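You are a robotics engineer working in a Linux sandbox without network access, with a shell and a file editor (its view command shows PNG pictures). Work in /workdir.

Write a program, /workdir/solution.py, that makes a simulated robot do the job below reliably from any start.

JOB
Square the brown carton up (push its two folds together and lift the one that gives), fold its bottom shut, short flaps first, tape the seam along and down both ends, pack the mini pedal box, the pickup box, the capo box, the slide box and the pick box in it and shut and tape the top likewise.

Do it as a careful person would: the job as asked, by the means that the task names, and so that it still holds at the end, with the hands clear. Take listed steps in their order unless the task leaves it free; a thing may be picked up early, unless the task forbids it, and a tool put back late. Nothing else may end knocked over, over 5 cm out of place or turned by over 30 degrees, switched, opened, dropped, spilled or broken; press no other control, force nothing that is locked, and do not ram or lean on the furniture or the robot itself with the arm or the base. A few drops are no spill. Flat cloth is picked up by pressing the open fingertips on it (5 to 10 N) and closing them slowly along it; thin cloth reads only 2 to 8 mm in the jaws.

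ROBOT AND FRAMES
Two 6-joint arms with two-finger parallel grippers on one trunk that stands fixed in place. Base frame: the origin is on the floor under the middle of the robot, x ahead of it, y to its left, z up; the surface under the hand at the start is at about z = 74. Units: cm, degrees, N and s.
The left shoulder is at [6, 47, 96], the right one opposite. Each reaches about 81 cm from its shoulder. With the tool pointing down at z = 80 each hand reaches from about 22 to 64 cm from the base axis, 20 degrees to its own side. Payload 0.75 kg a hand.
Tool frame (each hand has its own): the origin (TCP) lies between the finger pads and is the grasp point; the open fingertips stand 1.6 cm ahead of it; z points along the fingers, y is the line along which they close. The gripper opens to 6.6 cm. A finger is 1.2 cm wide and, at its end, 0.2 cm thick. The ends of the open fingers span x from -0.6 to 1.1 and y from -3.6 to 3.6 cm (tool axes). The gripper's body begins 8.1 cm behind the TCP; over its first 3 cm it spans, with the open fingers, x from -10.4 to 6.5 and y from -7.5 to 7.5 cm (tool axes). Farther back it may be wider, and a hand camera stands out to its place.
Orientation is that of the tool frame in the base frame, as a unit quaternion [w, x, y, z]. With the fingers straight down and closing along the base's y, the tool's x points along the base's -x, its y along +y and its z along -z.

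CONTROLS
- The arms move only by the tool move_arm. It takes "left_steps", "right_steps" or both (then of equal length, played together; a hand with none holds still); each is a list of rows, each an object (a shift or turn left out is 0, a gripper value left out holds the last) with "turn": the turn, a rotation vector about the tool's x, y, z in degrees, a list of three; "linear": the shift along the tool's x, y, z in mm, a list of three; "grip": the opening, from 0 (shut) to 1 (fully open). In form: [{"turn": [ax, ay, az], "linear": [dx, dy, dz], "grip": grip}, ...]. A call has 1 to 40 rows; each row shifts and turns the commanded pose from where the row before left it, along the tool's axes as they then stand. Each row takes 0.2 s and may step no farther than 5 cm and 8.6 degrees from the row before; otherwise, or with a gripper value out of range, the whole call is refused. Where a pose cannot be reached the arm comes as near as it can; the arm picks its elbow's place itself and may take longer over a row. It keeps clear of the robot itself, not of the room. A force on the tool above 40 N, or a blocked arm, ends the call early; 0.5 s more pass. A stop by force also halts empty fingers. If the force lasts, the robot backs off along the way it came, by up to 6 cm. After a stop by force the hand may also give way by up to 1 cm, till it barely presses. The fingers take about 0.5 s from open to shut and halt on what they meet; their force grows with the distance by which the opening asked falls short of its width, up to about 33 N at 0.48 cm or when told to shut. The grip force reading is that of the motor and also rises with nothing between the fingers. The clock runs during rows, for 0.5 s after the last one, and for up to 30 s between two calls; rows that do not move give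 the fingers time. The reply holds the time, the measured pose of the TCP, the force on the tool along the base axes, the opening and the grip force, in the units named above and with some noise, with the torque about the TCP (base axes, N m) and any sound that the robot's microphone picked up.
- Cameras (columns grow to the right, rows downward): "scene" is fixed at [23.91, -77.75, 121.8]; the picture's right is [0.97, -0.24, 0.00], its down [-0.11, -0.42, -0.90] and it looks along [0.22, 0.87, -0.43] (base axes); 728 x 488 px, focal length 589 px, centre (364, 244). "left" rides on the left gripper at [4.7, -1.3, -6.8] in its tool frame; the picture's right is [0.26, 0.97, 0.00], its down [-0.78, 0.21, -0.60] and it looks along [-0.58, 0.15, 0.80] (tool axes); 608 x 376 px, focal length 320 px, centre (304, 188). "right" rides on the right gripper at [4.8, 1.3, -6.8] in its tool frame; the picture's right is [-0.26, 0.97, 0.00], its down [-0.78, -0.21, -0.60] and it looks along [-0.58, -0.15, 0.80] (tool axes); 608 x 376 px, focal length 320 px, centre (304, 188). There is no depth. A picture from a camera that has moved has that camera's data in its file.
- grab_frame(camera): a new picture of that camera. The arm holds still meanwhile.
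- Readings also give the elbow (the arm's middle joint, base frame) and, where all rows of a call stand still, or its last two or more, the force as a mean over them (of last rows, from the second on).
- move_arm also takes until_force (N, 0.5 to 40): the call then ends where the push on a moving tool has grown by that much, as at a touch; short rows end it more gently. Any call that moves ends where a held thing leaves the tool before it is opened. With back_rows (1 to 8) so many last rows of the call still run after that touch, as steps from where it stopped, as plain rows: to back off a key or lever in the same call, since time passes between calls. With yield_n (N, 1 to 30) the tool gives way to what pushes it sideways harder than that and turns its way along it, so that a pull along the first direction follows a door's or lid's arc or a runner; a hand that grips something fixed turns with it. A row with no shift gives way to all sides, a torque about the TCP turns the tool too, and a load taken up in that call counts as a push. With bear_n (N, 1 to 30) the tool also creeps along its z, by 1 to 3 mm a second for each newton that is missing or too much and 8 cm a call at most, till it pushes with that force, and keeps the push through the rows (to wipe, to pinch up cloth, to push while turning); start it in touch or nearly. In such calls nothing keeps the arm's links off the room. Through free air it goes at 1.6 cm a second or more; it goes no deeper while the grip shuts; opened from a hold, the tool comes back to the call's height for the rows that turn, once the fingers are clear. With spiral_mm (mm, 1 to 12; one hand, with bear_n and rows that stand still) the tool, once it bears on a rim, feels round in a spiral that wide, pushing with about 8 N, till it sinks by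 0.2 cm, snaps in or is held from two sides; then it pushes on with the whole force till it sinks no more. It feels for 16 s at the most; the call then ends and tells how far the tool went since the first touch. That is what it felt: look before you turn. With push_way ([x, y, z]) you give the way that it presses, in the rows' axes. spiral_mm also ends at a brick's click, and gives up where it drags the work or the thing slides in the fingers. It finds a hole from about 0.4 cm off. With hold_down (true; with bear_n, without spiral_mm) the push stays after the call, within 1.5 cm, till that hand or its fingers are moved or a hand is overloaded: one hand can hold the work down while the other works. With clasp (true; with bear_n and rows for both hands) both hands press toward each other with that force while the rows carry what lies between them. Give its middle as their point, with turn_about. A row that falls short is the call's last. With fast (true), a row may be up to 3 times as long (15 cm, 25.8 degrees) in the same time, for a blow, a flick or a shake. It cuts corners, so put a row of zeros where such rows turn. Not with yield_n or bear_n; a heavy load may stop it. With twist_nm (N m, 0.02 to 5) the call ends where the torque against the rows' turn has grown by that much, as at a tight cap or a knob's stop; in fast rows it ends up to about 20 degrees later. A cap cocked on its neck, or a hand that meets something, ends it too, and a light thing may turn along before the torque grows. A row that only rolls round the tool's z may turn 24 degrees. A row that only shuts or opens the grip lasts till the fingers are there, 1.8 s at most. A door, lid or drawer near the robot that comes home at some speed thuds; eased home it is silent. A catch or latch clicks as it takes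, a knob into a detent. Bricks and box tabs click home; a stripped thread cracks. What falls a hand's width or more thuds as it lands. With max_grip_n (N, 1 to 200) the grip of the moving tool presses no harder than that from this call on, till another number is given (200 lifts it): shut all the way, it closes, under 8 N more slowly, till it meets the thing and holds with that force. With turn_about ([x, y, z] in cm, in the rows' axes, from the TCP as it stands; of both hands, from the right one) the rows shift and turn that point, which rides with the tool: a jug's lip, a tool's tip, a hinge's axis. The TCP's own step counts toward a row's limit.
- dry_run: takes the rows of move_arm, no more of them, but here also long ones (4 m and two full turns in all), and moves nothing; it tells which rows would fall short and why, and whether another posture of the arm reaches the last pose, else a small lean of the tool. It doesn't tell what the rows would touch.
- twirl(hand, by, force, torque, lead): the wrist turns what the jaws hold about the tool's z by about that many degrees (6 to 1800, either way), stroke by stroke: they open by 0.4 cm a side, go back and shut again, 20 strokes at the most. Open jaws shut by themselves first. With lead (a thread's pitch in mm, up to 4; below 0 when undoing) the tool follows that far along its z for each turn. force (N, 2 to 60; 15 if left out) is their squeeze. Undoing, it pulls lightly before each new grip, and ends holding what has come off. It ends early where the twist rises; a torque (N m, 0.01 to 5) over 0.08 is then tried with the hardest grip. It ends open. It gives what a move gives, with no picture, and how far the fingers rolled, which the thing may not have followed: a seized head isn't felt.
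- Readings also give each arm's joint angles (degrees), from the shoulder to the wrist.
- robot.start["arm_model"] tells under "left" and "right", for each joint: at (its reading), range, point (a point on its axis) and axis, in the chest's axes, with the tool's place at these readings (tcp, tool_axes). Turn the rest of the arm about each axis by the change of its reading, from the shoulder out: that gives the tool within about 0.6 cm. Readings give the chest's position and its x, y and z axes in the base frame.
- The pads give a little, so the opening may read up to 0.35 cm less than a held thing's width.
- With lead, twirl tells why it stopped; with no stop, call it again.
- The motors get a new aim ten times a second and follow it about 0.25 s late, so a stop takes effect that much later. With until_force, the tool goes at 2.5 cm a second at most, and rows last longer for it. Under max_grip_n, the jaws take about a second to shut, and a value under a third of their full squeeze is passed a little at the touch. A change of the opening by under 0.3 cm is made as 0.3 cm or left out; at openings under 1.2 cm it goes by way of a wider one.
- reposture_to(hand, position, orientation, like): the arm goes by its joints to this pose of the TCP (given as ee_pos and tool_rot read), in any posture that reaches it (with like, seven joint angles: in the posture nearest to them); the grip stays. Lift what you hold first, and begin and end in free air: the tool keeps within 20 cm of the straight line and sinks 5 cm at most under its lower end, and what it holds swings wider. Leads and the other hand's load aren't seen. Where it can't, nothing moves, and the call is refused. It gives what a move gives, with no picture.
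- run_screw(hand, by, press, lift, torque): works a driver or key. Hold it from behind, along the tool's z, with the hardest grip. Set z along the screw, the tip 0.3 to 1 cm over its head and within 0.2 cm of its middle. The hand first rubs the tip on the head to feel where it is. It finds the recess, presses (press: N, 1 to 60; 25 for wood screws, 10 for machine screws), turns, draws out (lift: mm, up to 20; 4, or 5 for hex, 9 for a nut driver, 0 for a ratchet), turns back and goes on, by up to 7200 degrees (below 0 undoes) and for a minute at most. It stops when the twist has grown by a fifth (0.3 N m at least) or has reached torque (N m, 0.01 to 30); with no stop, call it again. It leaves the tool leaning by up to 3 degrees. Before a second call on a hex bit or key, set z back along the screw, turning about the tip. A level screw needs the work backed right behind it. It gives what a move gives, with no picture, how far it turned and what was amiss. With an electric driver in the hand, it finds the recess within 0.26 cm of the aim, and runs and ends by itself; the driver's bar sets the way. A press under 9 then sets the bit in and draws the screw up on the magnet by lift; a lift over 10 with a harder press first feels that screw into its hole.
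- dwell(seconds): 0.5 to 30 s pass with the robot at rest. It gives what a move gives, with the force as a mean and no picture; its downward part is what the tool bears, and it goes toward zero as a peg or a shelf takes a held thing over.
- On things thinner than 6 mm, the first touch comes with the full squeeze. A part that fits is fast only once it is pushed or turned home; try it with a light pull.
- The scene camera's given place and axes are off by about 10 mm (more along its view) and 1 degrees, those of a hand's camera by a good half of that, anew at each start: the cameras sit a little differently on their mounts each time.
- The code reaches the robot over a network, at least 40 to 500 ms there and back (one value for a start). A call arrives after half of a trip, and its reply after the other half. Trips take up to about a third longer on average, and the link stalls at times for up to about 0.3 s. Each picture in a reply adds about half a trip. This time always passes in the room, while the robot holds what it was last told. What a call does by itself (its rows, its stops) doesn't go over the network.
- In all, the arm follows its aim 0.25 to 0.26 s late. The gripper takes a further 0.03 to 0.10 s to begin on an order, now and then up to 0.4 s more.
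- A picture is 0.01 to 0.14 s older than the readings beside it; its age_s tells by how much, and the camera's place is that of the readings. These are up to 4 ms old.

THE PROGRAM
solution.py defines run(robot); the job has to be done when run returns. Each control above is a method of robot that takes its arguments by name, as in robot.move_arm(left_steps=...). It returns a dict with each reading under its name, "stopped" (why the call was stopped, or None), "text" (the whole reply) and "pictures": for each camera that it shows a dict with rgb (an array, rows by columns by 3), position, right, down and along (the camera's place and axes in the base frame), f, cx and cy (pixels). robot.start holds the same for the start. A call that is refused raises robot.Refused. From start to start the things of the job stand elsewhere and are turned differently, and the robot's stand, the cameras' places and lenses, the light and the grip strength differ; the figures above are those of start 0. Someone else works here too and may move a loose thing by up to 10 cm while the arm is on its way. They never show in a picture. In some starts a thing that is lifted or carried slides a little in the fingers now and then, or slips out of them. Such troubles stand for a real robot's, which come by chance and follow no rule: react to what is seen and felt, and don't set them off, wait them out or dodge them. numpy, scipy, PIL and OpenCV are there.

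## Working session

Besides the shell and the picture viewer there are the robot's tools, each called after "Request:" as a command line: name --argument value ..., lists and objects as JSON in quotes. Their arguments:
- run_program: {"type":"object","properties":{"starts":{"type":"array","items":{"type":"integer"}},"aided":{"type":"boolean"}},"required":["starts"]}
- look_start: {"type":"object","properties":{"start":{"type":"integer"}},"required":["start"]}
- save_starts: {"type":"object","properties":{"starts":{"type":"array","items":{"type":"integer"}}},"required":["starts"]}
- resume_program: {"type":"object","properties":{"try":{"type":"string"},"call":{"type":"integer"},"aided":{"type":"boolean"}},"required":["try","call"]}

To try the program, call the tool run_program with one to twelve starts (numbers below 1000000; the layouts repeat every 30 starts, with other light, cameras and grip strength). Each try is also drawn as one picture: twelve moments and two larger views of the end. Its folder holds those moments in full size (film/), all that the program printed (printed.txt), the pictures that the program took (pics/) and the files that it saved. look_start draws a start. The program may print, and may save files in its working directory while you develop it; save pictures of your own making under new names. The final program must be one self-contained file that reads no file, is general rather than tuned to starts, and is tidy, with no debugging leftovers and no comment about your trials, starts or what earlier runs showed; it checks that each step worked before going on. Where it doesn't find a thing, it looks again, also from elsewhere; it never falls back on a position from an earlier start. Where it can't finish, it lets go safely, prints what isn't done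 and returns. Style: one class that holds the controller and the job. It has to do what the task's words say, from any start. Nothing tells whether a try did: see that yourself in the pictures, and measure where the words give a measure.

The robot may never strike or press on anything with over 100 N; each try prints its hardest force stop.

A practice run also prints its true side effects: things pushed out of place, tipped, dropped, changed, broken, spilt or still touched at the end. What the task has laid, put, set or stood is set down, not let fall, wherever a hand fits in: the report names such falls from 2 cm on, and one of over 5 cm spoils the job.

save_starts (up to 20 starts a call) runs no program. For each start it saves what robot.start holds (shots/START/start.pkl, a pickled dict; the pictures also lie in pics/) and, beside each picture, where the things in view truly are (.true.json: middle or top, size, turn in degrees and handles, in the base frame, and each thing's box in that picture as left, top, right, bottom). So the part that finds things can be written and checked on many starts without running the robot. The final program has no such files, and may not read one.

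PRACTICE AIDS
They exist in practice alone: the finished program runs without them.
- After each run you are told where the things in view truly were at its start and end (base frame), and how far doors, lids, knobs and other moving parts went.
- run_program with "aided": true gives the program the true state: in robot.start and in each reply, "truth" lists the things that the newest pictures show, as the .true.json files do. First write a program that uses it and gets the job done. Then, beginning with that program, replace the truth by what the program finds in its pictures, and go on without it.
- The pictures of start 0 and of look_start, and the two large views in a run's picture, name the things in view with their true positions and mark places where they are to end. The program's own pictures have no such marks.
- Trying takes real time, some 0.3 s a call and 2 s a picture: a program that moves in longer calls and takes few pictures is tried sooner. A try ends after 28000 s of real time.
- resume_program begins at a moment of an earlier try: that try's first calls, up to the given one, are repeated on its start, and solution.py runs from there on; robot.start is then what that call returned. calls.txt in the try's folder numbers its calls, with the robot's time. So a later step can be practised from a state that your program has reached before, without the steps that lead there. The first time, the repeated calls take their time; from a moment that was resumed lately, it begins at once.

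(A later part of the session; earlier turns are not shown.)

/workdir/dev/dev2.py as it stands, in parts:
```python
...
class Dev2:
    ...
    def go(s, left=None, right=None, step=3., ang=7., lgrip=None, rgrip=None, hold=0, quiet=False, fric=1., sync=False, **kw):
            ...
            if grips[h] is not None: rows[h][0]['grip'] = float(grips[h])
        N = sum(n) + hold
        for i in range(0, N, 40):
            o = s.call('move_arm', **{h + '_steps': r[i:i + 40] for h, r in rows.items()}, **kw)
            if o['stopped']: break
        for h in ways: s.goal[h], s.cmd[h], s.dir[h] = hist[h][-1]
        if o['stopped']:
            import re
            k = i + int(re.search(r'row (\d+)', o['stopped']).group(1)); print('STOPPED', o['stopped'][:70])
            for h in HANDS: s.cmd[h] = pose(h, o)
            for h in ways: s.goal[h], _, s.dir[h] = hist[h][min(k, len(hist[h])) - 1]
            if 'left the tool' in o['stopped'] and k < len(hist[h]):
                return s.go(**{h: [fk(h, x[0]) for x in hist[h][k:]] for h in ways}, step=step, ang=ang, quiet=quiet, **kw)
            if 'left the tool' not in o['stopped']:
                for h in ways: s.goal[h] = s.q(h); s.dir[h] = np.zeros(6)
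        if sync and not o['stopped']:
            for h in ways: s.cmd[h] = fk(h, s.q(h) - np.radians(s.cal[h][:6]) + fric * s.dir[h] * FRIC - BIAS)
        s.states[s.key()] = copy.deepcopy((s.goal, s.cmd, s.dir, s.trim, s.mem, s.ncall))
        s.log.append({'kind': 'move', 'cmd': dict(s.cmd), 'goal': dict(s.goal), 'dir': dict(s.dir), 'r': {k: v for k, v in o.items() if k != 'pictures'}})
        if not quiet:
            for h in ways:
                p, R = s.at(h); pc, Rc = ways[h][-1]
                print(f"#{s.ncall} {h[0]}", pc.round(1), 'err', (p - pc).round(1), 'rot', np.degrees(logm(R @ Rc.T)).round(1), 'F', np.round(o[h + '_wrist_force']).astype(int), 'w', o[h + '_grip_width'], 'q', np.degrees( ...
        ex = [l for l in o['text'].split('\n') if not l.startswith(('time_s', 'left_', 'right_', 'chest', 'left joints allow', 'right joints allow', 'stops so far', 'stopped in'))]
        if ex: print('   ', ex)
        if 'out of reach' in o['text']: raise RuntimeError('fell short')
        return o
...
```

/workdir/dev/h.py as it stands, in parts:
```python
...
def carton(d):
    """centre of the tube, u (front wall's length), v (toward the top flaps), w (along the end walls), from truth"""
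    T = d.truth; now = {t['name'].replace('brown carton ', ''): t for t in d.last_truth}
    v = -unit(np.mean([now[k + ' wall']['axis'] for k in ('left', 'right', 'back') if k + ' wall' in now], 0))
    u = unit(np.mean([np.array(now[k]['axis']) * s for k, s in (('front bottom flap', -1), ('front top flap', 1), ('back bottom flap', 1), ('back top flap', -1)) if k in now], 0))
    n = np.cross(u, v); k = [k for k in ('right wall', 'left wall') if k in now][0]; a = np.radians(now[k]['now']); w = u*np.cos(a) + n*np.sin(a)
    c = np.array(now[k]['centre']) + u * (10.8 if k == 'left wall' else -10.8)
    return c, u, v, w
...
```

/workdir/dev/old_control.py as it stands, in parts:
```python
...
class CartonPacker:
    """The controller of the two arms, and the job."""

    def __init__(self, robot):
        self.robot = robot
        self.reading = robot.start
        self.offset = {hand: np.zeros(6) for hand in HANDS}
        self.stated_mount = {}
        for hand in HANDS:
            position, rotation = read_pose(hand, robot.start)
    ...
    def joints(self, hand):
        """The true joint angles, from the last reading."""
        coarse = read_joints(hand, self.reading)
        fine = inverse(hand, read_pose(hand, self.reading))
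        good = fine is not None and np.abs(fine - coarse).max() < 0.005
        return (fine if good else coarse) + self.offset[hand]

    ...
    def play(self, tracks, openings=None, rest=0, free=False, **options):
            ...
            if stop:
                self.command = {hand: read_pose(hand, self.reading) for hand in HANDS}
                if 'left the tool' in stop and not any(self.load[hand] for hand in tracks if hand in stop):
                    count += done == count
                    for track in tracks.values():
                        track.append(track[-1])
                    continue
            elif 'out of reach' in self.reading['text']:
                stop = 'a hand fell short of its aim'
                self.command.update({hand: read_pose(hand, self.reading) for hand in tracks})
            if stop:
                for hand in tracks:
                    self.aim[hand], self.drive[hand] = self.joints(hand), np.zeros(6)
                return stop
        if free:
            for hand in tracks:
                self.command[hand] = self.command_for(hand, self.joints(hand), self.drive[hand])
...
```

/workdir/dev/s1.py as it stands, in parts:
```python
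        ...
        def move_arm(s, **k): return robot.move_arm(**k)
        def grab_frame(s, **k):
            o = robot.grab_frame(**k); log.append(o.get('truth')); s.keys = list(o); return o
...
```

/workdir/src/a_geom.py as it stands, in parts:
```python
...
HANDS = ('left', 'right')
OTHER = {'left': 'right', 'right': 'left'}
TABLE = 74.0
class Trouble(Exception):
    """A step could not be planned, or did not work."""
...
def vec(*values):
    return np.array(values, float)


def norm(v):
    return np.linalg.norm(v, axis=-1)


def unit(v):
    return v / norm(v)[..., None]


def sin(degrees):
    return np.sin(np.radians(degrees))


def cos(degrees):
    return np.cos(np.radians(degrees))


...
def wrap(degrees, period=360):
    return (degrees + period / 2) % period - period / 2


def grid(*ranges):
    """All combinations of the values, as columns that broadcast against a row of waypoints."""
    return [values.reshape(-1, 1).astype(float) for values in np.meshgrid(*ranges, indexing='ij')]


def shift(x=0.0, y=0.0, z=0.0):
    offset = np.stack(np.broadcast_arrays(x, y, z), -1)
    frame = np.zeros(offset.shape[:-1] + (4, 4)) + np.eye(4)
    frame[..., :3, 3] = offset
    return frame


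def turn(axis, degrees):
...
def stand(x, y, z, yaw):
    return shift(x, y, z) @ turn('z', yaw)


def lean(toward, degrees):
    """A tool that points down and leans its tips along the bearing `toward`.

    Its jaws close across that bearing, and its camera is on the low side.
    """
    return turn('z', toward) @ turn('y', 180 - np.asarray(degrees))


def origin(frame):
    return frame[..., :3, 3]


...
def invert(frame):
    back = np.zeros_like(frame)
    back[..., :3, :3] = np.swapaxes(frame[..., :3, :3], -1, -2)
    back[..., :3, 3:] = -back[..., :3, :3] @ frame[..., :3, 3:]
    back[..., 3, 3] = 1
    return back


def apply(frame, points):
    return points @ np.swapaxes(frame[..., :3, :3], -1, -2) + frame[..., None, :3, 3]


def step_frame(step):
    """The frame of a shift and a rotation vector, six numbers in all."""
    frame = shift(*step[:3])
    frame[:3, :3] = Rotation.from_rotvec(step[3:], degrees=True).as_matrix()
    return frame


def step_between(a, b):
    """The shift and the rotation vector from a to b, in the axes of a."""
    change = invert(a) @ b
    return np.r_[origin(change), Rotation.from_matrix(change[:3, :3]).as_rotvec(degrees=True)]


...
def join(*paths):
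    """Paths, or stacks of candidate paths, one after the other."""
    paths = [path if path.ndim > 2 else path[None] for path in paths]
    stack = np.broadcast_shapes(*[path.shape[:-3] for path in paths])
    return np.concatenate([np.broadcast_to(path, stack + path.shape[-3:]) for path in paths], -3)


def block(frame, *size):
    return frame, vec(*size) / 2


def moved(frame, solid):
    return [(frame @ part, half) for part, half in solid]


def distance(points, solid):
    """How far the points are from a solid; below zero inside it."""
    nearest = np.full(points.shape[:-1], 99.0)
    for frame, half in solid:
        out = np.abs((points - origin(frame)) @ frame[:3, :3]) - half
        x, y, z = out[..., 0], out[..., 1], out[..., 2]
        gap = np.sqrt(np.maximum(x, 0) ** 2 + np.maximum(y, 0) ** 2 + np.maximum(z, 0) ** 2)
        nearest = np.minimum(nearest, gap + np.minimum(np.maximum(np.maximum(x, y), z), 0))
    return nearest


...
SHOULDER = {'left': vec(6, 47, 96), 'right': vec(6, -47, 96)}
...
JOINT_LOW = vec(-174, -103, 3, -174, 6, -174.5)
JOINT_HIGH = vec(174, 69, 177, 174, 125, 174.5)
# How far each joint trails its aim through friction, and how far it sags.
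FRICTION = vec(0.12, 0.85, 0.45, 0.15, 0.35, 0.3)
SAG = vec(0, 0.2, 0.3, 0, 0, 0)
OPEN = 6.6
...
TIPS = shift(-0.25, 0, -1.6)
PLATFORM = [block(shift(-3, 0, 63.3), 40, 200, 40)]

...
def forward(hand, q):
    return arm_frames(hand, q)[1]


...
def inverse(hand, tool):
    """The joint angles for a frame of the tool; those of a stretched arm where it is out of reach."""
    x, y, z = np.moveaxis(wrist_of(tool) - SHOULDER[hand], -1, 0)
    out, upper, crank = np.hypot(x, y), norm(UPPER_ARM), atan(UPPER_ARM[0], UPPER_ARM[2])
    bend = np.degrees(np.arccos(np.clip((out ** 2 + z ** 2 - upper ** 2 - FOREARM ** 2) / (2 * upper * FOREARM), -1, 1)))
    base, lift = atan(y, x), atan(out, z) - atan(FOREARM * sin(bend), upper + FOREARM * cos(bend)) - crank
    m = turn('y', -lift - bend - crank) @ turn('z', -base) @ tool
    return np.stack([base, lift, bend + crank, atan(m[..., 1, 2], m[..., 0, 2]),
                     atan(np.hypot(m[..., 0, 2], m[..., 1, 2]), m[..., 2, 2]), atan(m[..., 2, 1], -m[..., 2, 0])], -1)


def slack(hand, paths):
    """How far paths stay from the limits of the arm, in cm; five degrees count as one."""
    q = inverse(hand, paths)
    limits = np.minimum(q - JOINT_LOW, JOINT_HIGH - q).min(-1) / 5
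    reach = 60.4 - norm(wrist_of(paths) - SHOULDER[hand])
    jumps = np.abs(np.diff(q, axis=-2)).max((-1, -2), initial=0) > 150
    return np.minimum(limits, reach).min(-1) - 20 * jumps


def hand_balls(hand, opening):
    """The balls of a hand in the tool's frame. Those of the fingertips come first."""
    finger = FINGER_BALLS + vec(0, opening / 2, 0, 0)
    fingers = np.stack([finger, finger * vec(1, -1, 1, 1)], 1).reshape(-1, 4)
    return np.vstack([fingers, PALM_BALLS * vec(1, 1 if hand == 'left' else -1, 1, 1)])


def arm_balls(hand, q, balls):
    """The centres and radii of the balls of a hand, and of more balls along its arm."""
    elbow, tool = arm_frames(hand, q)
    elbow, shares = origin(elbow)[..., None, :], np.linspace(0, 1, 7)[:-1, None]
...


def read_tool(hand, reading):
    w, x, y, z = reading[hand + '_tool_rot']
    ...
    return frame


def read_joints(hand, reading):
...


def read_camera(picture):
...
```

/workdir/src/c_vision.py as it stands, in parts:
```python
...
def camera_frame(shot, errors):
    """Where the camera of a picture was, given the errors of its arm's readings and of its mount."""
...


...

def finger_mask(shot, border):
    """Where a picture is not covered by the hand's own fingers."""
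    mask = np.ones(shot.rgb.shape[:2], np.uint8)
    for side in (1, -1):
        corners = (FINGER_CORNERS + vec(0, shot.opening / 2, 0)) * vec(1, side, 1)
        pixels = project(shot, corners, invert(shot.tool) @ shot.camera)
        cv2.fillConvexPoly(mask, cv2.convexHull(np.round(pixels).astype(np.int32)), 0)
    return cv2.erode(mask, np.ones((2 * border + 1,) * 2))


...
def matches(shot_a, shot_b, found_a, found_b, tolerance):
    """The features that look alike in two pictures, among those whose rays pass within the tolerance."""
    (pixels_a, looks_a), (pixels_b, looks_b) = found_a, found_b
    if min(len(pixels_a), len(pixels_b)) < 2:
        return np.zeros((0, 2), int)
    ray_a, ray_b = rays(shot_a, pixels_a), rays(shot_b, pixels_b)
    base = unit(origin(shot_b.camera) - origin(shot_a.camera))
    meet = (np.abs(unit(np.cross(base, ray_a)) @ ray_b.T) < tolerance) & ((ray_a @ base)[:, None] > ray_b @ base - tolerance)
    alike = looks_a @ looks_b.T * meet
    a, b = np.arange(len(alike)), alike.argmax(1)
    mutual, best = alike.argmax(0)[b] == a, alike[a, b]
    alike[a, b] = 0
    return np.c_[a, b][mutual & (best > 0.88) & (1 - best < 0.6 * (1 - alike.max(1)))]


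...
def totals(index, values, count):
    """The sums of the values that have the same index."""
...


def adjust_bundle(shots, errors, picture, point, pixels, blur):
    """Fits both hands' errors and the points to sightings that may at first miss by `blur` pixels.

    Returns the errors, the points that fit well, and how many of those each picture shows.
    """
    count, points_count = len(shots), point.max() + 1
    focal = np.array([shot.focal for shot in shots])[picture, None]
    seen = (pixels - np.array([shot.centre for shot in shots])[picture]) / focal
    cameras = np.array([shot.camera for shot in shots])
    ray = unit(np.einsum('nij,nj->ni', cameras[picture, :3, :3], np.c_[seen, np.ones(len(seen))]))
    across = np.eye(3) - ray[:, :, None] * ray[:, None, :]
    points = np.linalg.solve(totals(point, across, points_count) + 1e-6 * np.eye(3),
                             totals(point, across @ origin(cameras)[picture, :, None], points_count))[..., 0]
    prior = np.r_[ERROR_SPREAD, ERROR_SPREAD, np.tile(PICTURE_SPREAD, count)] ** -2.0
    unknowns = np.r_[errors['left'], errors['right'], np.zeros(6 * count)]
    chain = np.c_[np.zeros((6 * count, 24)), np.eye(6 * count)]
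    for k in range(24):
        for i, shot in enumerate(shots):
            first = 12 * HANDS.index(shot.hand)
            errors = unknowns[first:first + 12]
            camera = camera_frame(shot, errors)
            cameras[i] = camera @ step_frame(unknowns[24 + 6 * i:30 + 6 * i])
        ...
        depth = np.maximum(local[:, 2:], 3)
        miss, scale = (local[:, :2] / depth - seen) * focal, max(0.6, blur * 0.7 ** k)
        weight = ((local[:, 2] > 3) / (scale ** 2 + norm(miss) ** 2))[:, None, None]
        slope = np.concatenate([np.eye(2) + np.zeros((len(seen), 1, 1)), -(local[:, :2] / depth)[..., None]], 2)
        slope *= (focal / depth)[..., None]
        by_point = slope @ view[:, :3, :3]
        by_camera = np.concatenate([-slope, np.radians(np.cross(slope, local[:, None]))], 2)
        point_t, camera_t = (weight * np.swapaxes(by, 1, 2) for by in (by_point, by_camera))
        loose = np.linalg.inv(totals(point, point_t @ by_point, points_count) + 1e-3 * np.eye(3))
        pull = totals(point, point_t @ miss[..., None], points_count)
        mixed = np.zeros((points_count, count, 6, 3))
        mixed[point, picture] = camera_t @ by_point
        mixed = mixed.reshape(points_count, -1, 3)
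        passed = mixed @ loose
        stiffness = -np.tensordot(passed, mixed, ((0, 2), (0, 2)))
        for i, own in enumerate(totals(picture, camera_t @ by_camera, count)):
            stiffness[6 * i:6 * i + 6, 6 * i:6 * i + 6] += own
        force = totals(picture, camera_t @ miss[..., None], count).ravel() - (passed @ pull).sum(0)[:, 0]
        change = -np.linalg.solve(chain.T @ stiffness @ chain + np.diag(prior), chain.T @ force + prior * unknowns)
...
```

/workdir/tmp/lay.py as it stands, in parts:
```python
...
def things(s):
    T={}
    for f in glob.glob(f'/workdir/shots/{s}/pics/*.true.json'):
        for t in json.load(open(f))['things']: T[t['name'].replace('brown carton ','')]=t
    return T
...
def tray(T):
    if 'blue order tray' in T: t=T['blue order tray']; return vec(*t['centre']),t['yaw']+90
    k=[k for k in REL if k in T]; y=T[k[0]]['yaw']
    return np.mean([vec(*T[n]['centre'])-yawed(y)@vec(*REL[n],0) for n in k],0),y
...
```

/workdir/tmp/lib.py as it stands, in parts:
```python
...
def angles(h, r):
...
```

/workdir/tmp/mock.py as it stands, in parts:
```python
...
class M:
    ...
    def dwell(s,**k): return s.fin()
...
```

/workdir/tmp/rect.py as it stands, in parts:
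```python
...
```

```bash
cd /workdir; grep -l "CAL0\|cal0" tmp/*.py; cat dev/cal0.py; cat tmp/a4.py | head -60; python - <<'EOF'
import pickle,numpy as np
np.set_printoptions(precision=3,suppress=True,linewidth=200)
for s in (0,10,20):
    d=pickle.load(open(f'runs/041_start{s}/survey.pkl','rb')); m=d['start']['arm_model']['right']
    print([ (np.array(j['point']),np.array(j['axis'])) for j in (m['joints'] if 'joints' in m else m)][:2] if isinstance(m,dict) and 'joints' in m else str(m)[:500])
EOF
```

```text
tmp/a3.py
CAL0 = {'right': V(-0.35, 0.18, 0.18, 1.46, 1., 2.95, 0.25, 0.37, 0.07, -0.18, -0.12, 0.11),
        'left': V(0.31, 0.36, -0.07, -0.3, 2.3, -1.52, 0.18, -0.81, 0.58, 0.26, -0.27, -0.06)}
from rect import *
P=pics('runs/006_start0'); G=Rz(np.radians(-13)); O=V(43.3,-41.7,0)
ims=[rect(P[n],O+[0,0,z],G[:,0],G[:,1],(-17,17),(-8,8),27) for n,z in((3,78.4),(15,79.3),(5,79.3),(7,79.4))]
for n in (23,25,27):
    p,R=P[n]['at']['right']; ims.append(rect(P[n],p,R[:,2],R[:,0 if n==23 else 1],(-31,3),(-13,10),27))
sheet(ims,2,'tmp/s.png')
{'at': [52.78, 21.21, 0.0, 74.37, 0.1, 85.12, 52.64], 'range': [[-175.0, 175.0], [-104.0, 70.0], [0.0, 0.0], [2.0, 178.0], [-175.0, 175.0], [-105.0, 126.0], [-175.0, 175.0]], 'point': [[6.0, -47.0, -4.8], [6.0, -47.0, 0.0], [6.0, -47.0, 0.0], [15.92, -33.94, 25.81], [27.97, -18.09, 23.87], [33.99, -10.16, 22.89], [33.89, -10.25, 12.42]], 'axis': [[0.0, 0.0, 1.0], [-0.7963, 0.6049, 0.0], [0.0, 0.0, 0.0], [-0.7963, 0.6049, 0.0], [0.602, 0.7925, -0.0973], [-0.7962, 0.6051, 0.0018], [-0.0089, -0.008
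{'at': [56.94, 41.44, 0.0, 40.58, 0.01, 98.8, 56.75], 'range': [[-175.0, 175.0], [-104.0, 70.0], [0.0, 0.0], [2.0, 178.0], [-175.0, 175.0], [-105.0, 126.0], [-175.0, 175.0]], 'point': [[6.0, -47.0, -4.81], [6.0, -47.0, 0.0], [6.0, -47.0, 0.0], [19.27, -26.62, 18.55], [30.07, -10.02, 21.32], [35.48, -1.72, 22.71], [35.39, -1.85, 12.24]], 'axis': [[0.0, 0.0, 1.0], [-0.8381, 0.5456, 0.0], [0.0, 0.0, 0.0], [-0.8381, 0.5456, 0.0], [0.5403, 0.8299, 0.1388], [-0.8381, 0.5456, 0.0002], [-0.008, -0.012, 
{'at': [51.97, 17.33, 0.0, 71.51, 0.07, 91.75, 51.83], 'range': [[-175.0, 175.0], [-104.0, 70.0], [0.0, 0.0], [2.0, 178.0], [-175.0, 175.0], [-105.0, 126.0], [-175.0, 175.0]], 'point': [[6.0, -47.0, -4.81], [6.0, -47.0, 0.0], [6.0, -47.0, 0.0], [15.01, -35.48, 26.86], [27.33, -19.73, 27.27], [33.48, -11.86, 27.47], [33.41, -11.93, 17.0]], 'axis': [[0.0, 0.0, 1.0], [-0.7877, 0.616, 0.0], [0.0, 0.0, 0.0], [-0.7877, 0.616, 0.0], [0.6159, 0.7876, 0.0203], [-0.7877, 0.616, 0.0012], [-0.0072, -0.0073,
```

```bash
cd /workdir; cat > tmp/t.py <<'EOF'
import json,glob
from PIL import Image
for f in ('a_geom','c_vision'): exec(open(f'/workdir/src/{f}.py').read())
np.set_printoptions(precision=2,suppress=True,linewidth=200)
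R={}
for f in glob.glob('shots/*/pics/*.true.json')+glob.glob('runs/041*/pics/000*.true.json'):
    cam=json.load(open(f.replace('.true',''))); rgb=np.array(Image.open(f.replace('.true.json','.png')).convert('RGB')); hsv=cv2.cvtColor(rgb.astype(np.float32)/255,cv2.COLOR_RGB2HSV)
    sh=SimpleNamespace(camera=read_camera(cam),focal=cam['f'],centre=vec(cam['cx'],cam['cy']))
    for t in json.load(open(f))['things']:
        if t['name'].endswith('box') or t['name'] in('blue order tray','brown carton left wall'):
            l,tp,r,b=[int(v) for v in t['box']]; w,h=r-l,b-tp
            if min(w,h)<14: continue
            p=hsv[tp+h//4:b-h//4,l+w//4:r-w//4].reshape(-1,3); p=p[p[:,2]>.2]
            if len(p)<30: continue
            if t['name'].endswith('box'): p=p[p[:,1]>=np.percentile(p[:,1],50)]
            p[:,0]=wrap(p[:,0]-130)+130; R.setdefault(t['name'],[]).append(np.median(p,0))
for k,v in R.items(): print(k,len(v),*np.percentile(v,[3,15,50,85,97],axis=0).T)
EOF
python tmp/t.py
```

```text
Traceback (most recent call last):
  File "/workdir/tmp/t.py", line 11, in <module>
    l,tp,r,b=[int(v) for v in t['box']]; w,h=r-l,b-tp
                              ~^^^^^^^
KeyError: 'box'
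```

```bash
cd /workdir; python -c "
import json; print(json.load(open('shots/0/pics/000_scene.true.json'))['things'][0])"; sed -i "s/l,tp,r,b=\[int(v) for v in t\['box'\]\]/l,tp,r,b=[int(v) for v in t[[k for k in t if 'box' in k][0]]]/" tmp/t.py; python tmp/t.py
```

```text
{'name': 'brown carton', 'centre': [43.8, -6.6, 74.2], 'size': [22.0, 10.1, 0.4], 'yaw': -98.0, 'tilt': 0, 'foot_top_z': [74.0, 74.3]}Traceback (most recent call last):
  File "/workdir/tmp/t.py", line 11, in <module>
    l,tp,r,b=[int(v) for v in t[[k for k in t if 'box' in k][0]]]; w,h=r-l,b-tp
                                ~~~~~~~~~~~~~~~~~~~~~~~~~~~~^^^
IndexError: list index out of range
```

```bash
cd /workdir; python - <<'EOF'
s=open('tmp/t.py').read()
s=s.replace("            l,tp,r,b=[int(v) for v in t[[k for k in t if 'box' in k][0]]]","            if not [k for k in t if 'box' in k]: continue\n            l,tp,r,b=[int(v) for v in t[[k for k in t if 'box' in k][0]]]")
open('tmp/t.py','w').write(s)
EOF
python tmp/t.py
```

```text
mini pedal box 62 [19.51 21.92 26.68 30.15 31.76] [0.72 0.76 0.81 0.86 0.88] [0.5  0.66 0.78 0.85 0.9 ]
pickup box 63 [162.09 171.36 175.63 179.77 183.47] [0.38 0.5  0.61 0.66 0.69] [0.27 0.41 0.51 0.6  0.64]
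capo box 60 [ 26.06 268.08 276.97 285.9  292.45] [0.32 0.41 0.48 0.52 0.59] [0.28 0.36 0.5  0.6  0.73]
slide box 60 [1.7  2.75 3.96 5.08 6.7 ] [0.64 0.68 0.75 0.81 0.82] [0.39 0.47 0.63 0.77 0.83]
pick box 56 [35.56 44.29 47.73 51.13 53.85] [0.57 0.71 0.8  0.84 0.86] [0.54 0.61 0.79 0.87 0.92]
brown carton left wall 71 [30.43 32.65 34.59 36.72 40.6 ] [0.33 0.38 0.43 0.48 0.51] [0.59 0.65 0.75 0.83 0.89]
blue order tray 59 [ 23.97  37.98 180.   213.38 256.26] [0.19 0.26 0.34 0.47 0.58] [0.31 0.35 0.42 0.5  0.57]
```

```bash
cd /workdir; python - <<'EOF'
s=open('src/a_geom.py').read()
s=s.replace("""        out = np.abs((points - origin(frame)) @ frame[:3, :3]) - half
""","""        out = np.abs(apply(invert(frame), points)) - half
""")
s=s.replace("JOINT_HIGH = vec(174, 69, 177, 174, 125, 174.5)","JOINT_HIGH = vec(174, 69, 177, 174, 122, 174.5)")
s=s.replace("PLATFORM = [block(shift(-3, 0, 63.3), 40, 200, 40)]","PLATFORM = [block(shift(-1.5, 0, 64.8), 40, 200, 40)]")
s=s.replace("""    jumps = np.abs(np.diff(q, axis=-2)).max((-1, -2), initial=0) > 150
    return np.minimum(limits, reach).min(-1) - 20 * jumps
""","""    jumps = np.abs(np.diff(q, axis=-2)).max((-1, -2), initial=0) > 150
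    # The housing on the back of the hand can meet the forearm.
    toward_arm = -0.76 * sin(q[..., 4]) * cos(q[..., 5]) - 0.65 * cos(q[..., 4])
    housing = 13.4 * np.sqrt(1 - np.clip(toward_arm, 0, 1) ** 2) - 6
    return np.minimum(np.minimum(limits, reach), housing).min(-1) - 20 * jumps
""")
open('src/a_geom.py','w').write(s)
s=open('src/c_vision.py').read()
s=s.replace("def adjust_bundle(shots, errors, picture, point, pixels, blur):",'''def known_heights(shots, picture, point, pixels):
    """The height that each point has if it lies on the top of the box whose colour is all about it."""
    heights, at = np.full(point.max() + 1, np.nan), np.round(pixels).astype(int)
    for kind in BOXES.values():
        shares = np.array([cv2.blur(tinted(shot, kind.colour).astype(np.float32), (13, 13)) for shot in shots])
        share = np.bincount(point, shares[picture, at[:, 1], at[:, 0]]) / np.bincount(point)
        heights[share > 0.4] = TRAY_FLOOR + kind.size[2]
    return heights


def adjust_bundle(shots, errors, picture, point, pixels, blur):''')
s=s.replace("""    prior = np.r_[ERROR""","""    heights = known_heights(shots, picture, point, pixels)
    prior = np.r_[ERROR""")
s=s.replace("""        loose = np.linalg.inv(totals(point, point_t @ by_point, points_count) + 1e-3 * np.eye(3))
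        pull = totals(point, point_t @ miss[..., None], points_count)
""","""        firm = totals(point, point_t @ by_point, points_count) + 1e-3 * np.eye(3)
        pull = totals(point, point_t @ miss[..., None], points_count)
        above = np.nan_to_num(points[:, 2] - heights, nan=99)
        trust = (np.abs(above) < 0.8) / ((scale / 6) ** 2 + above ** 2)
        firm[:, 2, 2] += trust
        pull[:, 2, 0] += trust * above
        loose = np.linalg.inv(firm)
""")
s=s.replace("def finger_mask(",'''def tinted(shot, colour):
    """Where a picture has a colour, given as hue, its spread and the least saturation."""
    hue, saturation, value = np.moveaxis(cv2.cvtColor(shot.rgb, cv2.COLOR_RGB2HSV_FULL), -1, 0)
    return (np.abs(wrap(hue * (360 / 256) - colour[0])) < colour[1]) & (saturation > 255 * colour[2]) & (value > 40)


def finger_mask(''')
open('src/c_vision.py','w').write(s)
EOF
cat > src/b_things.py <<'EOF'

# ---------------------------------------------------------------- the things

# Each box's size, its colour, and its spot in the carton: along, across and above the floor.
BOXES = {
    'pickup box': SimpleNamespace(size=vec(9.2, 4.6, 3.2), colour=(175, 22, 0.3), spot=(6.4, 0, 0)),
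    'slide box': SimpleNamespace(size=vec(7, 3.2, 3.2), colour=(3, 10, 0.52), spot=(-6, -3.4, 0)),
    'pick box': SimpleNamespace(size=vec(5.8, 3.6, 2), colour=(50, 9, 0.58), spot=(-6, 4, 0)),
    'mini pedal box': SimpleNamespace(size=vec(10.2, 5.2, 4.4), colour=(24, 10, 0.66), spot=(0, 0, 0)),
    'capo box': SimpleNamespace(size=vec(8, 3.8, 2.4), colour=(277, 25, 0.24), spot=(0, 0, 4.4))}
TRAY_FLOOR = TABLE + 0.4
TRAY = [block(shift(0, 0, 0.2), 32, 19, 0.4)] + [
    part for side in (1, -1) for part in (block(shift(15.7 * side, 0, 0.6), 0.6, 19, 1.2),
                                          block(shift(0, 9.2 * side, 0.6), 32, 0.6, 1.2))]
# The leaflet, from the middle of its foot: the sheet that leans back, and the space under it.
LEAFLET = [block(turn('y', -53) @ shift(16.5, 0, -4), 34, 43, 8), block(shift(14, 0, 5), 12, 43, 10)]

# The tape gun lies on its side: x runs from the handle to the roller, and the roll is on the side of y.
GUN_MIDDLE = TABLE + 2.9
GUN_HANDLE = [block(shift(-9, -1.6, 0), 12.8, 2.2, 3.2)]
GUN_HEAD = [block(stand(3.4, 0.9, 0, yaw), 10.6, 4.4, 5.8) for yaw in (0, 45, 90, 135)] + [
    block(shift(11.5, -3.8, 0), 7.2, 4.8, 5.8)]
ROLLER = shift(14, -5.05, 0)

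# The carton's frame lies in the middle of its tube, with x along the long walls and z toward the
# upper flaps. The walls count counterclockwise from the long one on the side of -y.
CARD, FLAP = 0.36, 8.1
HALF_LENGTH, HALF_WIDTH = 11.0, 8.0
HINGE_HEIGHT = (5.05, 4.7, 5.05, 4.7)
ON_FLAPS, ON_BOTTOM = TABLE + 5.05 + FLAP, TABLE + 5.05 + CARD / 2


def new_carton(frame, shear=90.0, upper=(0, 0, 0, 0), lower=(0, 0, 0, 0)):
    """A carton whose walls meet at the angle `shear`, with its flaps folded in by the given angles."""
    return SimpleNamespace(frame=frame, shear=shear, upper=list(upper), lower=list(lower))


def changed(thing, **changes):
    return SimpleNamespace(**{**vars(thing), **changes})


def lying_carton(ground, shear):
    """The carton on its front wall, whose middle is the origin of `ground`."""
    return new_carton(ground @ turn('x', 90) @ shift(HALF_WIDTH * cos(shear), CARD + HALF_WIDTH * sin(shear)), shear)


def ground_of(carton):
    return carton.frame @ invert(lying_carton(np.eye(4), carton.shear).frame)


def wall_frame(carton, k):
    """The middle of a wall, with y pointing inward."""
    across = shift(HALF_LENGTH) @ turn('z', carton.shear) if k % 2 else shift(
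        -HALF_WIDTH * cos(carton.shear), -HALF_WIDTH * sin(carton.shear))
    return carton.frame @ turn('z', 180 * (k // 2)) @ across @ shift(0, -CARD / 2)


def flap_frame(carton, k, angle, lower=False):
    """The hinge of a flap, with z along the flap and y to its inner side."""
    return wall_frame(carton, k) @ turn('y', 180 * lower) @ shift(0, 0, HINGE_HEIGHT[k]) @ turn('x', -np.asarray(angle))


def carton_solid(carton, without=()):
    """The walls and the flaps, but for the upper flaps that are named."""
    solid = []
    for k in range(4):
        width = 2 * (HALF_WIDTH if k % 2 else HALF_LENGTH)
        solid.append(block(wall_frame(carton, k), width, CARD, 2 * HINGE_HEIGHT[k]))
        for lower, angle in ((False, carton.upper[k]), (True, carton.lower[k])):
            if lower or k not in without:
                solid.append(block(flap_frame(carton, k, angle, lower) @ shift(0, 0, FLAP / 2), width - 0.6, CARD, FLAP))
    return solid

EOF
cat > src/d_control.py <<'EOF'

# The balls of a hand that may touch the work, and the clearance beyond which more is of no use.
TIP_BALLS, AMPLE = 16, 2.0


class CartonPacker:
    """The controller of the two arms, and the job."""

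    def __init__(self, robot):
        self.robot = robot
        self.reading = robot.start
        self.errors = {hand: np.zeros(12) for hand in HANDS}
        self.mount = {hand: invert(read_tool(hand, robot.start)) @ read_camera(robot.start['pictures'][hand])
                      for hand in HANDS}
        self.command = {hand: read_tool(hand, robot.start) for hand in HANDS}
        self.aim = {hand: self.joints(hand) for hand in HANDS}
        self.drive = {hand: np.zeros(6) for hand in HANDS}
        self.opening = {hand: OPEN for hand in HANDS}
        self.load = {hand: None for hand in HANDS}
        self.carton = self.gun = self.tray = self.leaflet = self.table = None
        self.boxes = {}

    # ------------------------------------------------------------ the controller

    def joints(self, hand):
        """The true joint angles, from the last reading."""
        coarse, fine = read_joints(hand, self.reading), inverse(hand, read_tool(hand, self.reading))
        return (fine if np.abs(fine - coarse).max() < 0.3 else coarse) + self.errors[hand][:6]

    def tool(self, hand):
        return forward(hand, self.joints(hand))

    def aimed(self, hand):
        return forward(hand, self.aim[hand])

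    def width(self, hand):
        return self.reading[hand + '_grip_width']

    def command_for(self, hand, q, drive):
        """The frame to command so that the soft joints come to rest at q."""
        return forward(hand, q - self.errors[hand][:6] + drive * FRICTION - SAG)

    def rows(self, hand, track):
        """Rows of move_arm along a track of joint angles, each with the state that it leads to."""
        command, q, drive = self.command[hand], self.aim[hand], self.drive[hand]
        for goal in track:
            drive, q = np.clip(drive + (goal - q) / 0.15, -1, 1), goal
            step = step_between(command, self.command_for(hand, q, drive))
            step[:3] *= min(1, 4.95 / (norm(step[:3]) + 1e-9))
            step[3:] *= min(1, 8.5 / (norm(step[3:]) + 1e-9))
            command = command @ step_frame(step)
            yield {'linear': (step[:3] * 10).tolist(), 'turn': step[3:].tolist()}, (command, q, drive)

    def play(self, tracks, openings=None, rest=0, free=False):
        """Runs joint tracks of equal length, and then `rest` rows that stand still.

        After a move through free air the commanded frames are reckoned anew from the readings.
        """
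        openings = dict(openings or {})
        count = max([len(track) for track in tracks.values()], default=0)
        tracks = {hand: list(tracks.get(hand, [self.aim[hand]] * count)) for hand in {*tracks, *openings}}
        for hand, track in tracks.items():
            track += [track[-1] if track else self.aim[hand]] * rest
        self.opening.update(openings)
        done, count = 0, count + rest
        while done < count:
            steps = {hand: list(self.rows(hand, track[done:done + 40])) for hand, track in tracks.items()}
            for hand, opening in openings.items():
                steps[hand][0][0]['grip'] = min(1.0, opening / OPEN)
            openings = {}
            self.reading = self.robot.move_arm(**{hand + '_steps': [row for row, _ in steps[hand]] for hand in steps})
            stop, played = self.reading['stopped'], min(40, count - done)
            row = re.search(r'row (\d+)', stop or '')
            played = max(1, min(played, int(row.group(1)))) if row else played
            for hand in steps:
                self.command[hand], self.aim[hand], self.drive[hand] = steps[hand][played - 1][1]
            done += played
            if stop:
                self.command = {hand: read_tool(hand, self.reading) for hand in HANDS}
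                if 'left the tool' in stop and all(self.load[hand] is None or self.width(hand) > 0.15 for hand in HANDS):
                    count += 1
                    for track in tracks.values():
                        track.append(track[-1])
                    continue
            elif 'out of reach' in self.reading['text']:
                stop = 'a hand fell short of its aim'
                self.command.update({hand: read_tool(hand, self.reading) for hand in tracks})
            if stop:
                for hand in HANDS:
                    self.aim[hand], self.drive[hand] = self.joints(hand), np.zeros(6)
                raise Trouble(stop)
        if free:
            for hand in tracks:
                self.command[hand] = self.command_for(hand, self.joints(hand), self.drive[hand])

    def follow(self, paths, step=1.2, swing=6.0, **options):
        """Takes the tools together through their waypoints, at most `step` cm and `swing` degrees a row."""
        paths = {hand: join(self.aimed(hand), path) for hand, path in paths.items()}
        frames = {hand: [] for hand in paths}
        for i in range(max(len(path) for path in paths.values()) - 1):
            legs = {hand: (path[i], step_between(path[i], path[i + 1])) for hand, path in paths.items()}
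            count = int(max(max(norm(leg[:3]) / step, norm(leg[3:]) / swing) for _, leg in legs.values()) + 0.999) or 1
            for hand, (start, leg) in legs.items():
                frames[hand] += [start @ step_frame(leg * (n + 1) / count) for n in range(count)]
        for hand in paths:
            if slack(hand, np.array(frames[hand])) < -0.15:
                raise Trouble(f'the {hand} arm cannot follow its path')
        self.play({hand: inverse(hand, np.array(frames[hand])) for hand in paths}, **options)

    def grip(self, **openings):
        self.play({}, openings, rest=3)

    def wait(self, seconds):
        self.reading = self.robot.dwell(seconds=seconds)

    def picture(self, hand):
        """A new picture of a hand's camera, with the frames of the tool and the camera."""
        picture = self.robot.grab_frame(camera=hand)['pictures'][hand]
        coarse, fine = read_joints(hand, self.reading), inverse(hand, read_camera(picture) @ invert(self.mount[hand]))
        shot = SimpleNamespace(hand=hand, rgb=picture['rgb'], focal=picture['f'], mount=self.mount[hand],
                               centre=vec(picture['cx'], picture['cy']) - 0.5, opening=self.width(hand),
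                               joints=fine if np.abs(fine - coarse).max() < 1 else coarse)
        self.place_shot(shot)
        return shot

    def place_shot(self, shot):
        shot.tool = forward(shot.hand, shot.joints + self.errors[shot.hand][:6])
        shot.camera = camera_frame(shot, self.errors[shot.hand])

    # ------------------------------------------------------------ the planner

    def solids(self):
        """What stands about, by name."""
        solids = {'table': [block(shift(60, 0, TABLE - 10), 200, 300, 20)], 'platform': PLATFORM}
        for name, frame, solid in (('gun', self.gun, GUN_HEAD), ('handle', self.gun, GUN_HANDLE),
                                   ('tray', self.tray, TRAY), ('leaflet', self.leaflet, LEAFLET)):
            if frame is not None:
                solids[name] = moved(frame, solid)
        if self.carton is not None:
            solids['carton'] = carton_solid(self.carton)
        solids.update({name: [block(frame, *BOXES[name].size)] for name, frame in self.boxes.items()})
        return solids

    def around(self, *skip):
        return [part for name, solid in self.solids().items() if name not in skip for part in solid]

    def balls(self, hand, opening=None):
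        """The balls of a hand, with those of what it holds."""
        balls, load = hand_balls(hand, self.opening[hand] if opening is None else opening), self.load[hand]
        return balls if load is None else np.vstack([balls, np.c_[load, np.full(len(load), 0.3)]])

    @staticmethod
    def clearance(hand, q, balls, solids):
        """How far an arm keeps from the solids, and from those that only its fingertips may touch."""
        centres, radii = arm_balls(hand, q, balls)
        low, high = centres.reshape(-1, 3).min(0), centres.reshape(-1, 3).max(0)
        nearest = np.full(q.shape[:-1], 9.0)
        for solid, first in zip(solids, (0, TIP_BALLS)):
            near = [(frame, half) for frame, half in solid
                    if norm(origin(frame) - np.clip(origin(frame), low, high)).min() < norm(half) + 8]
            nearest = np.minimum(nearest, (distance(centres[..., first:, :], near) - radii[first:]).min(-1))
        return nearest

    @staticmethod
    def apart(q, balls):
        """How far the two arms keep from each other, less the room that the robot insists on."""
        (a, radii_a), (b, radii_b) = (arm_balls(hand, q[hand], balls[hand]) for hand in HANDS)
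        squares = (a * a).sum(-1)[..., None] + (b * b).sum(-1)[..., None, :] - 2 * a @ np.swapaxes(b, -1, -2)
        return (np.sqrt(np.maximum(squares, 0)) - radii_a[:, None] - radii_b).min((-1, -2)) - 2

    def judge(self, hand, paths, opening, touch=(), skip=(), cost=0.0, mind_other=True, **instead):
        """A score for each candidate path: its least clearance or slack, up to AMPLE, less its cost.

        The fingertips may touch the solids named in `touch`, those in `skip` do not count, and
        further arguments replace solids by name. Hopeless candidates are not looked at closely.
        """
        solids = {name: solid for name, solid in {**self.solids(), **instead}.items() if name not in skip}
        groups = [[part for name in solids if (name in touch) == touched for part in solids[name]]
                  for touched in (False, True)]
        balls, other = self.balls(hand, opening), OTHER[hand]
        cost = np.ravel(cost) + np.zeros(len(paths))
        bound = np.minimum(slack(hand, paths), AMPLE) - cost
        scores, order = np.minimum(bound, 0) - 9, np.argsort(-bound)
        for batch in np.array_split(order, len(order) * paths.shape[1] // 400 + 1):
            if not len(batch) or bound[batch[0]] < max(np.sort(scores)[-min(12, len(scores))], -3):
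                break
            q = inverse(hand, paths[batch])
            room = self.clearance(hand, q, balls, groups)
            if mind_other:
                room = np.minimum(room, self.apart({hand: q, other: self.aim[other]}, {hand: balls, other: self.balls(other)}))
            scores[batch] = np.minimum(bound[batch], room.min(-1) - cost[batch])
        return scores, cost

    def best(self, hand, paths, opening, purpose, **options):
        """The index of the best candidate path."""
        scores, cost = self.judge(hand, paths, opening, **options)
        index = np.argmax(scores)
        if scores[index] + cost[index] < 0.1:
            raise Trouble(f'the {hand} hand has no room to {purpose}')
        return index

    def judge_pair(self, paths, openings, cost=None, **options):
        """The best two paths that the hands can take together, and the room that they leave."""
        ranked, balls = {}, {hand: self.balls(hand, openings[hand]) for hand in HANDS}
        for hand in HANDS:
            scores, costs = self.judge(hand, paths[hand], openings[hand], cost=cost[hand] if cost else 0.0,
                                       mind_other=False, **options)
            ranked[hand] = [(scores[i], scores[i] + costs[i], i) for i in np.argsort(-scores)[:12]]
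        choice, room, top = None, -9, -99
        for (left, left_room, i), (right, right_room, j) in itertools.product(*ranked.values()):
            if left + right > top:
                gap = self.apart({'left': inverse('left', paths['left'][i]), 'right': inverse('right', paths['right'][j])},
                                 balls).min()
                if left + right + 3 * min(gap - 1, 0) > top:
                    top, room = left + right + 3 * min(gap - 1, 0), min(left_room, right_room, gap)
                    choice = {'left': i, 'right': j}
        return choice, room

    def best_pair(self, paths, openings, purpose, **options):
        choice, room = self.judge_pair(paths, openings, **options)
        if room < 0.1:
            raise Trouble(f'the hands have no room to {purpose}')
        return {hand: paths[hand][choice[hand]] for hand in HANDS}

    @staticmethod
    def joint_track(hand, stations, step=3.6, swing=7.5):
        """Joint angles from station to station, so close that each makes a row."""
        track = []
        for start, goal in zip(stations, stations[1:]):
            tools = forward(hand, start + (goal - start) * np.linspace(0, 1, 9)[:, None])
            change = invert(tools[:-1]) @ tools[1:]
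            turned = np.degrees(np.arccos(np.clip(np.trace(change, axis1=1, axis2=2) / 2 - 1, -1, 1)))
            count = int(max(8 * norm(origin(change)).max() / step, 8 * turned.max() / swing,
                            np.abs(goal - start).max() / 9)) + 1
            track += list(start + (goal - start) * np.arange(1, count + 1)[:, None] / count)
        return np.array(track)

    def route(self, hand, goal, balls, other_q):
        """A clear track to a goal, by way of raised poses where need be, or None."""
        start, solids, other, legs = self.aim[hand], [self.around()], OTHER[hand], {}

        def room(q):
            return np.minimum(self.clearance(hand, q, balls, solids),
                              self.apart({hand: q, other: other_q}, {hand: balls, other: self.balls(other)}))

        def stations(q):
            up, back, inward = grid((0, 7, 15, 26), (0, 8), (0, 12))
            home = unit((SHOULDER[hand] + vec(20, 0, 0) - origin(forward(hand, q))) * vec(1, 1, 0))
            tools = shift(inward * home[0], inward * home[1], up) @ forward(hand, q) @ shift(0, 0, -back)
            return [q] + list(inverse(hand, tools[1:][slack(hand, tools[1:]) > 0])[:, 0])

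        def clear(a, b):
            key = (*a, *b)
            if key not in legs:
                track = self.joint_track(hand, [a, b], 2.0, 5.0)
                places = origin(forward(hand, track))
                need = np.minimum.reduce([np.full(len(track), 2.5)] + [
                    level + norm(places - place) / 6 for level, place in ends])
                legs[key] = (room(track) >= need).all()
            return legs[key]

        ends = [(room(q) - 0.4, origin(forward(hand, q))) for q in (start, goal)]
        ways = [[start, a, b, goal] for a in stations(start) for b in stations(goal)]
        ways += [[start, a, REST[hand], b, goal] for _, a, b, _ in ways]
        for way in sorted(ways, key=lambda way: norm(np.diff(way, axis=0) * vec(2, 2, 1.5, 1, 1, 0.7)).sum()):
            way = [start] + [b for a, b in zip(way, way[1:]) if b is not a]
            if all(clear(a, b) for a, b in zip(way, way[1:])):
                return self.joint_track(hand, way)
        return None

    def travel(self, goals, openings=None, rest=0):
        """Takes the hands through free air to frames or to joint angles, together where they can."""
        goals = {hand: goal if goal.ndim == 1 else inverse(hand, goal) for hand, goal in goals.items()}
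        balls = {hand: self.balls(hand, max(self.opening[hand], (openings or {}).get(hand, 0))) for hand in HANDS}
        for order in itertools.permutations(goals):
            where, tracks = dict(self.aim), {}
            for hand in order:
                tracks[hand] = self.route(hand, goals[hand], balls[hand], where[OTHER[hand]])
                if tracks[hand] is None:
                    break
                where[hand] = goals[hand]
            else:
                count = max(len(track) for track in tracks.values())
                even = {hand: track[np.minimum(np.arange(count), len(track) - 1)] for hand, track in tracks.items()}
                gaps = self.apart({**self.aim, **even}, balls)
                if len(tracks) == 1 or gaps.min() > min(3, gaps[-1] - 0.2):
                    return self.play(even, openings, rest, free=True)
                for hand in order:
                    self.play({hand: tracks[hand]}, openings if hand == order[0] else None, rest, free=True)
                return None
        raise Trouble('there is no clear way for the ' + ' and '.join(goals) + ' hand')

EOF
cat >> src/a_geom.py <<'EOF'

# Where each arm waits, clear of the work.
REST = {hand: inverse(hand, shift(34, 38 * side, 108) @ lean(0, 0)) for hand, side in zip(HANDS, (1, -1))}

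EOF
python - <<'EOF'
for f in ('a_geom','b_things','c_vision','d_control'): exec(open(f'/workdir/src/{f}.py').read())
np.set_printoptions(precision=2,suppress=True,linewidth=200)
print(REST)
# housing check against the balls
for q5,q6 in ((90,0),(90,170),(110,170),(120,170),(120,120),(120,0)):
    q=vec(0,0,90,0,q5,q6); c,r=arm_balls('left',q,hand_balls('left',0)); hb=hand_balls('left',0); m=np.where(hb[:,0]<-7)[0]
    print(q5,q6,(norm(c[m][:,None]-c[-12:-6])-1.6-3.8).min().round(1), slack('left',forward('left',q)[None]).round(1))
EOF
```

```text
{'left': array([-17.82, -12.26,  99.6 ,   0.  ,  92.66, -17.82]), 'right': array([ 17.82, -12.26,  99.6 ,  -0.  ,  92.66,  17.82])}
90 0 9.8 6.4
90 170 2.6 0.9
110 170 -0.8 -0.9
120 170 -2.5 -2.9
120 120 2.6 0.4
120 0 8.0 0.4
```

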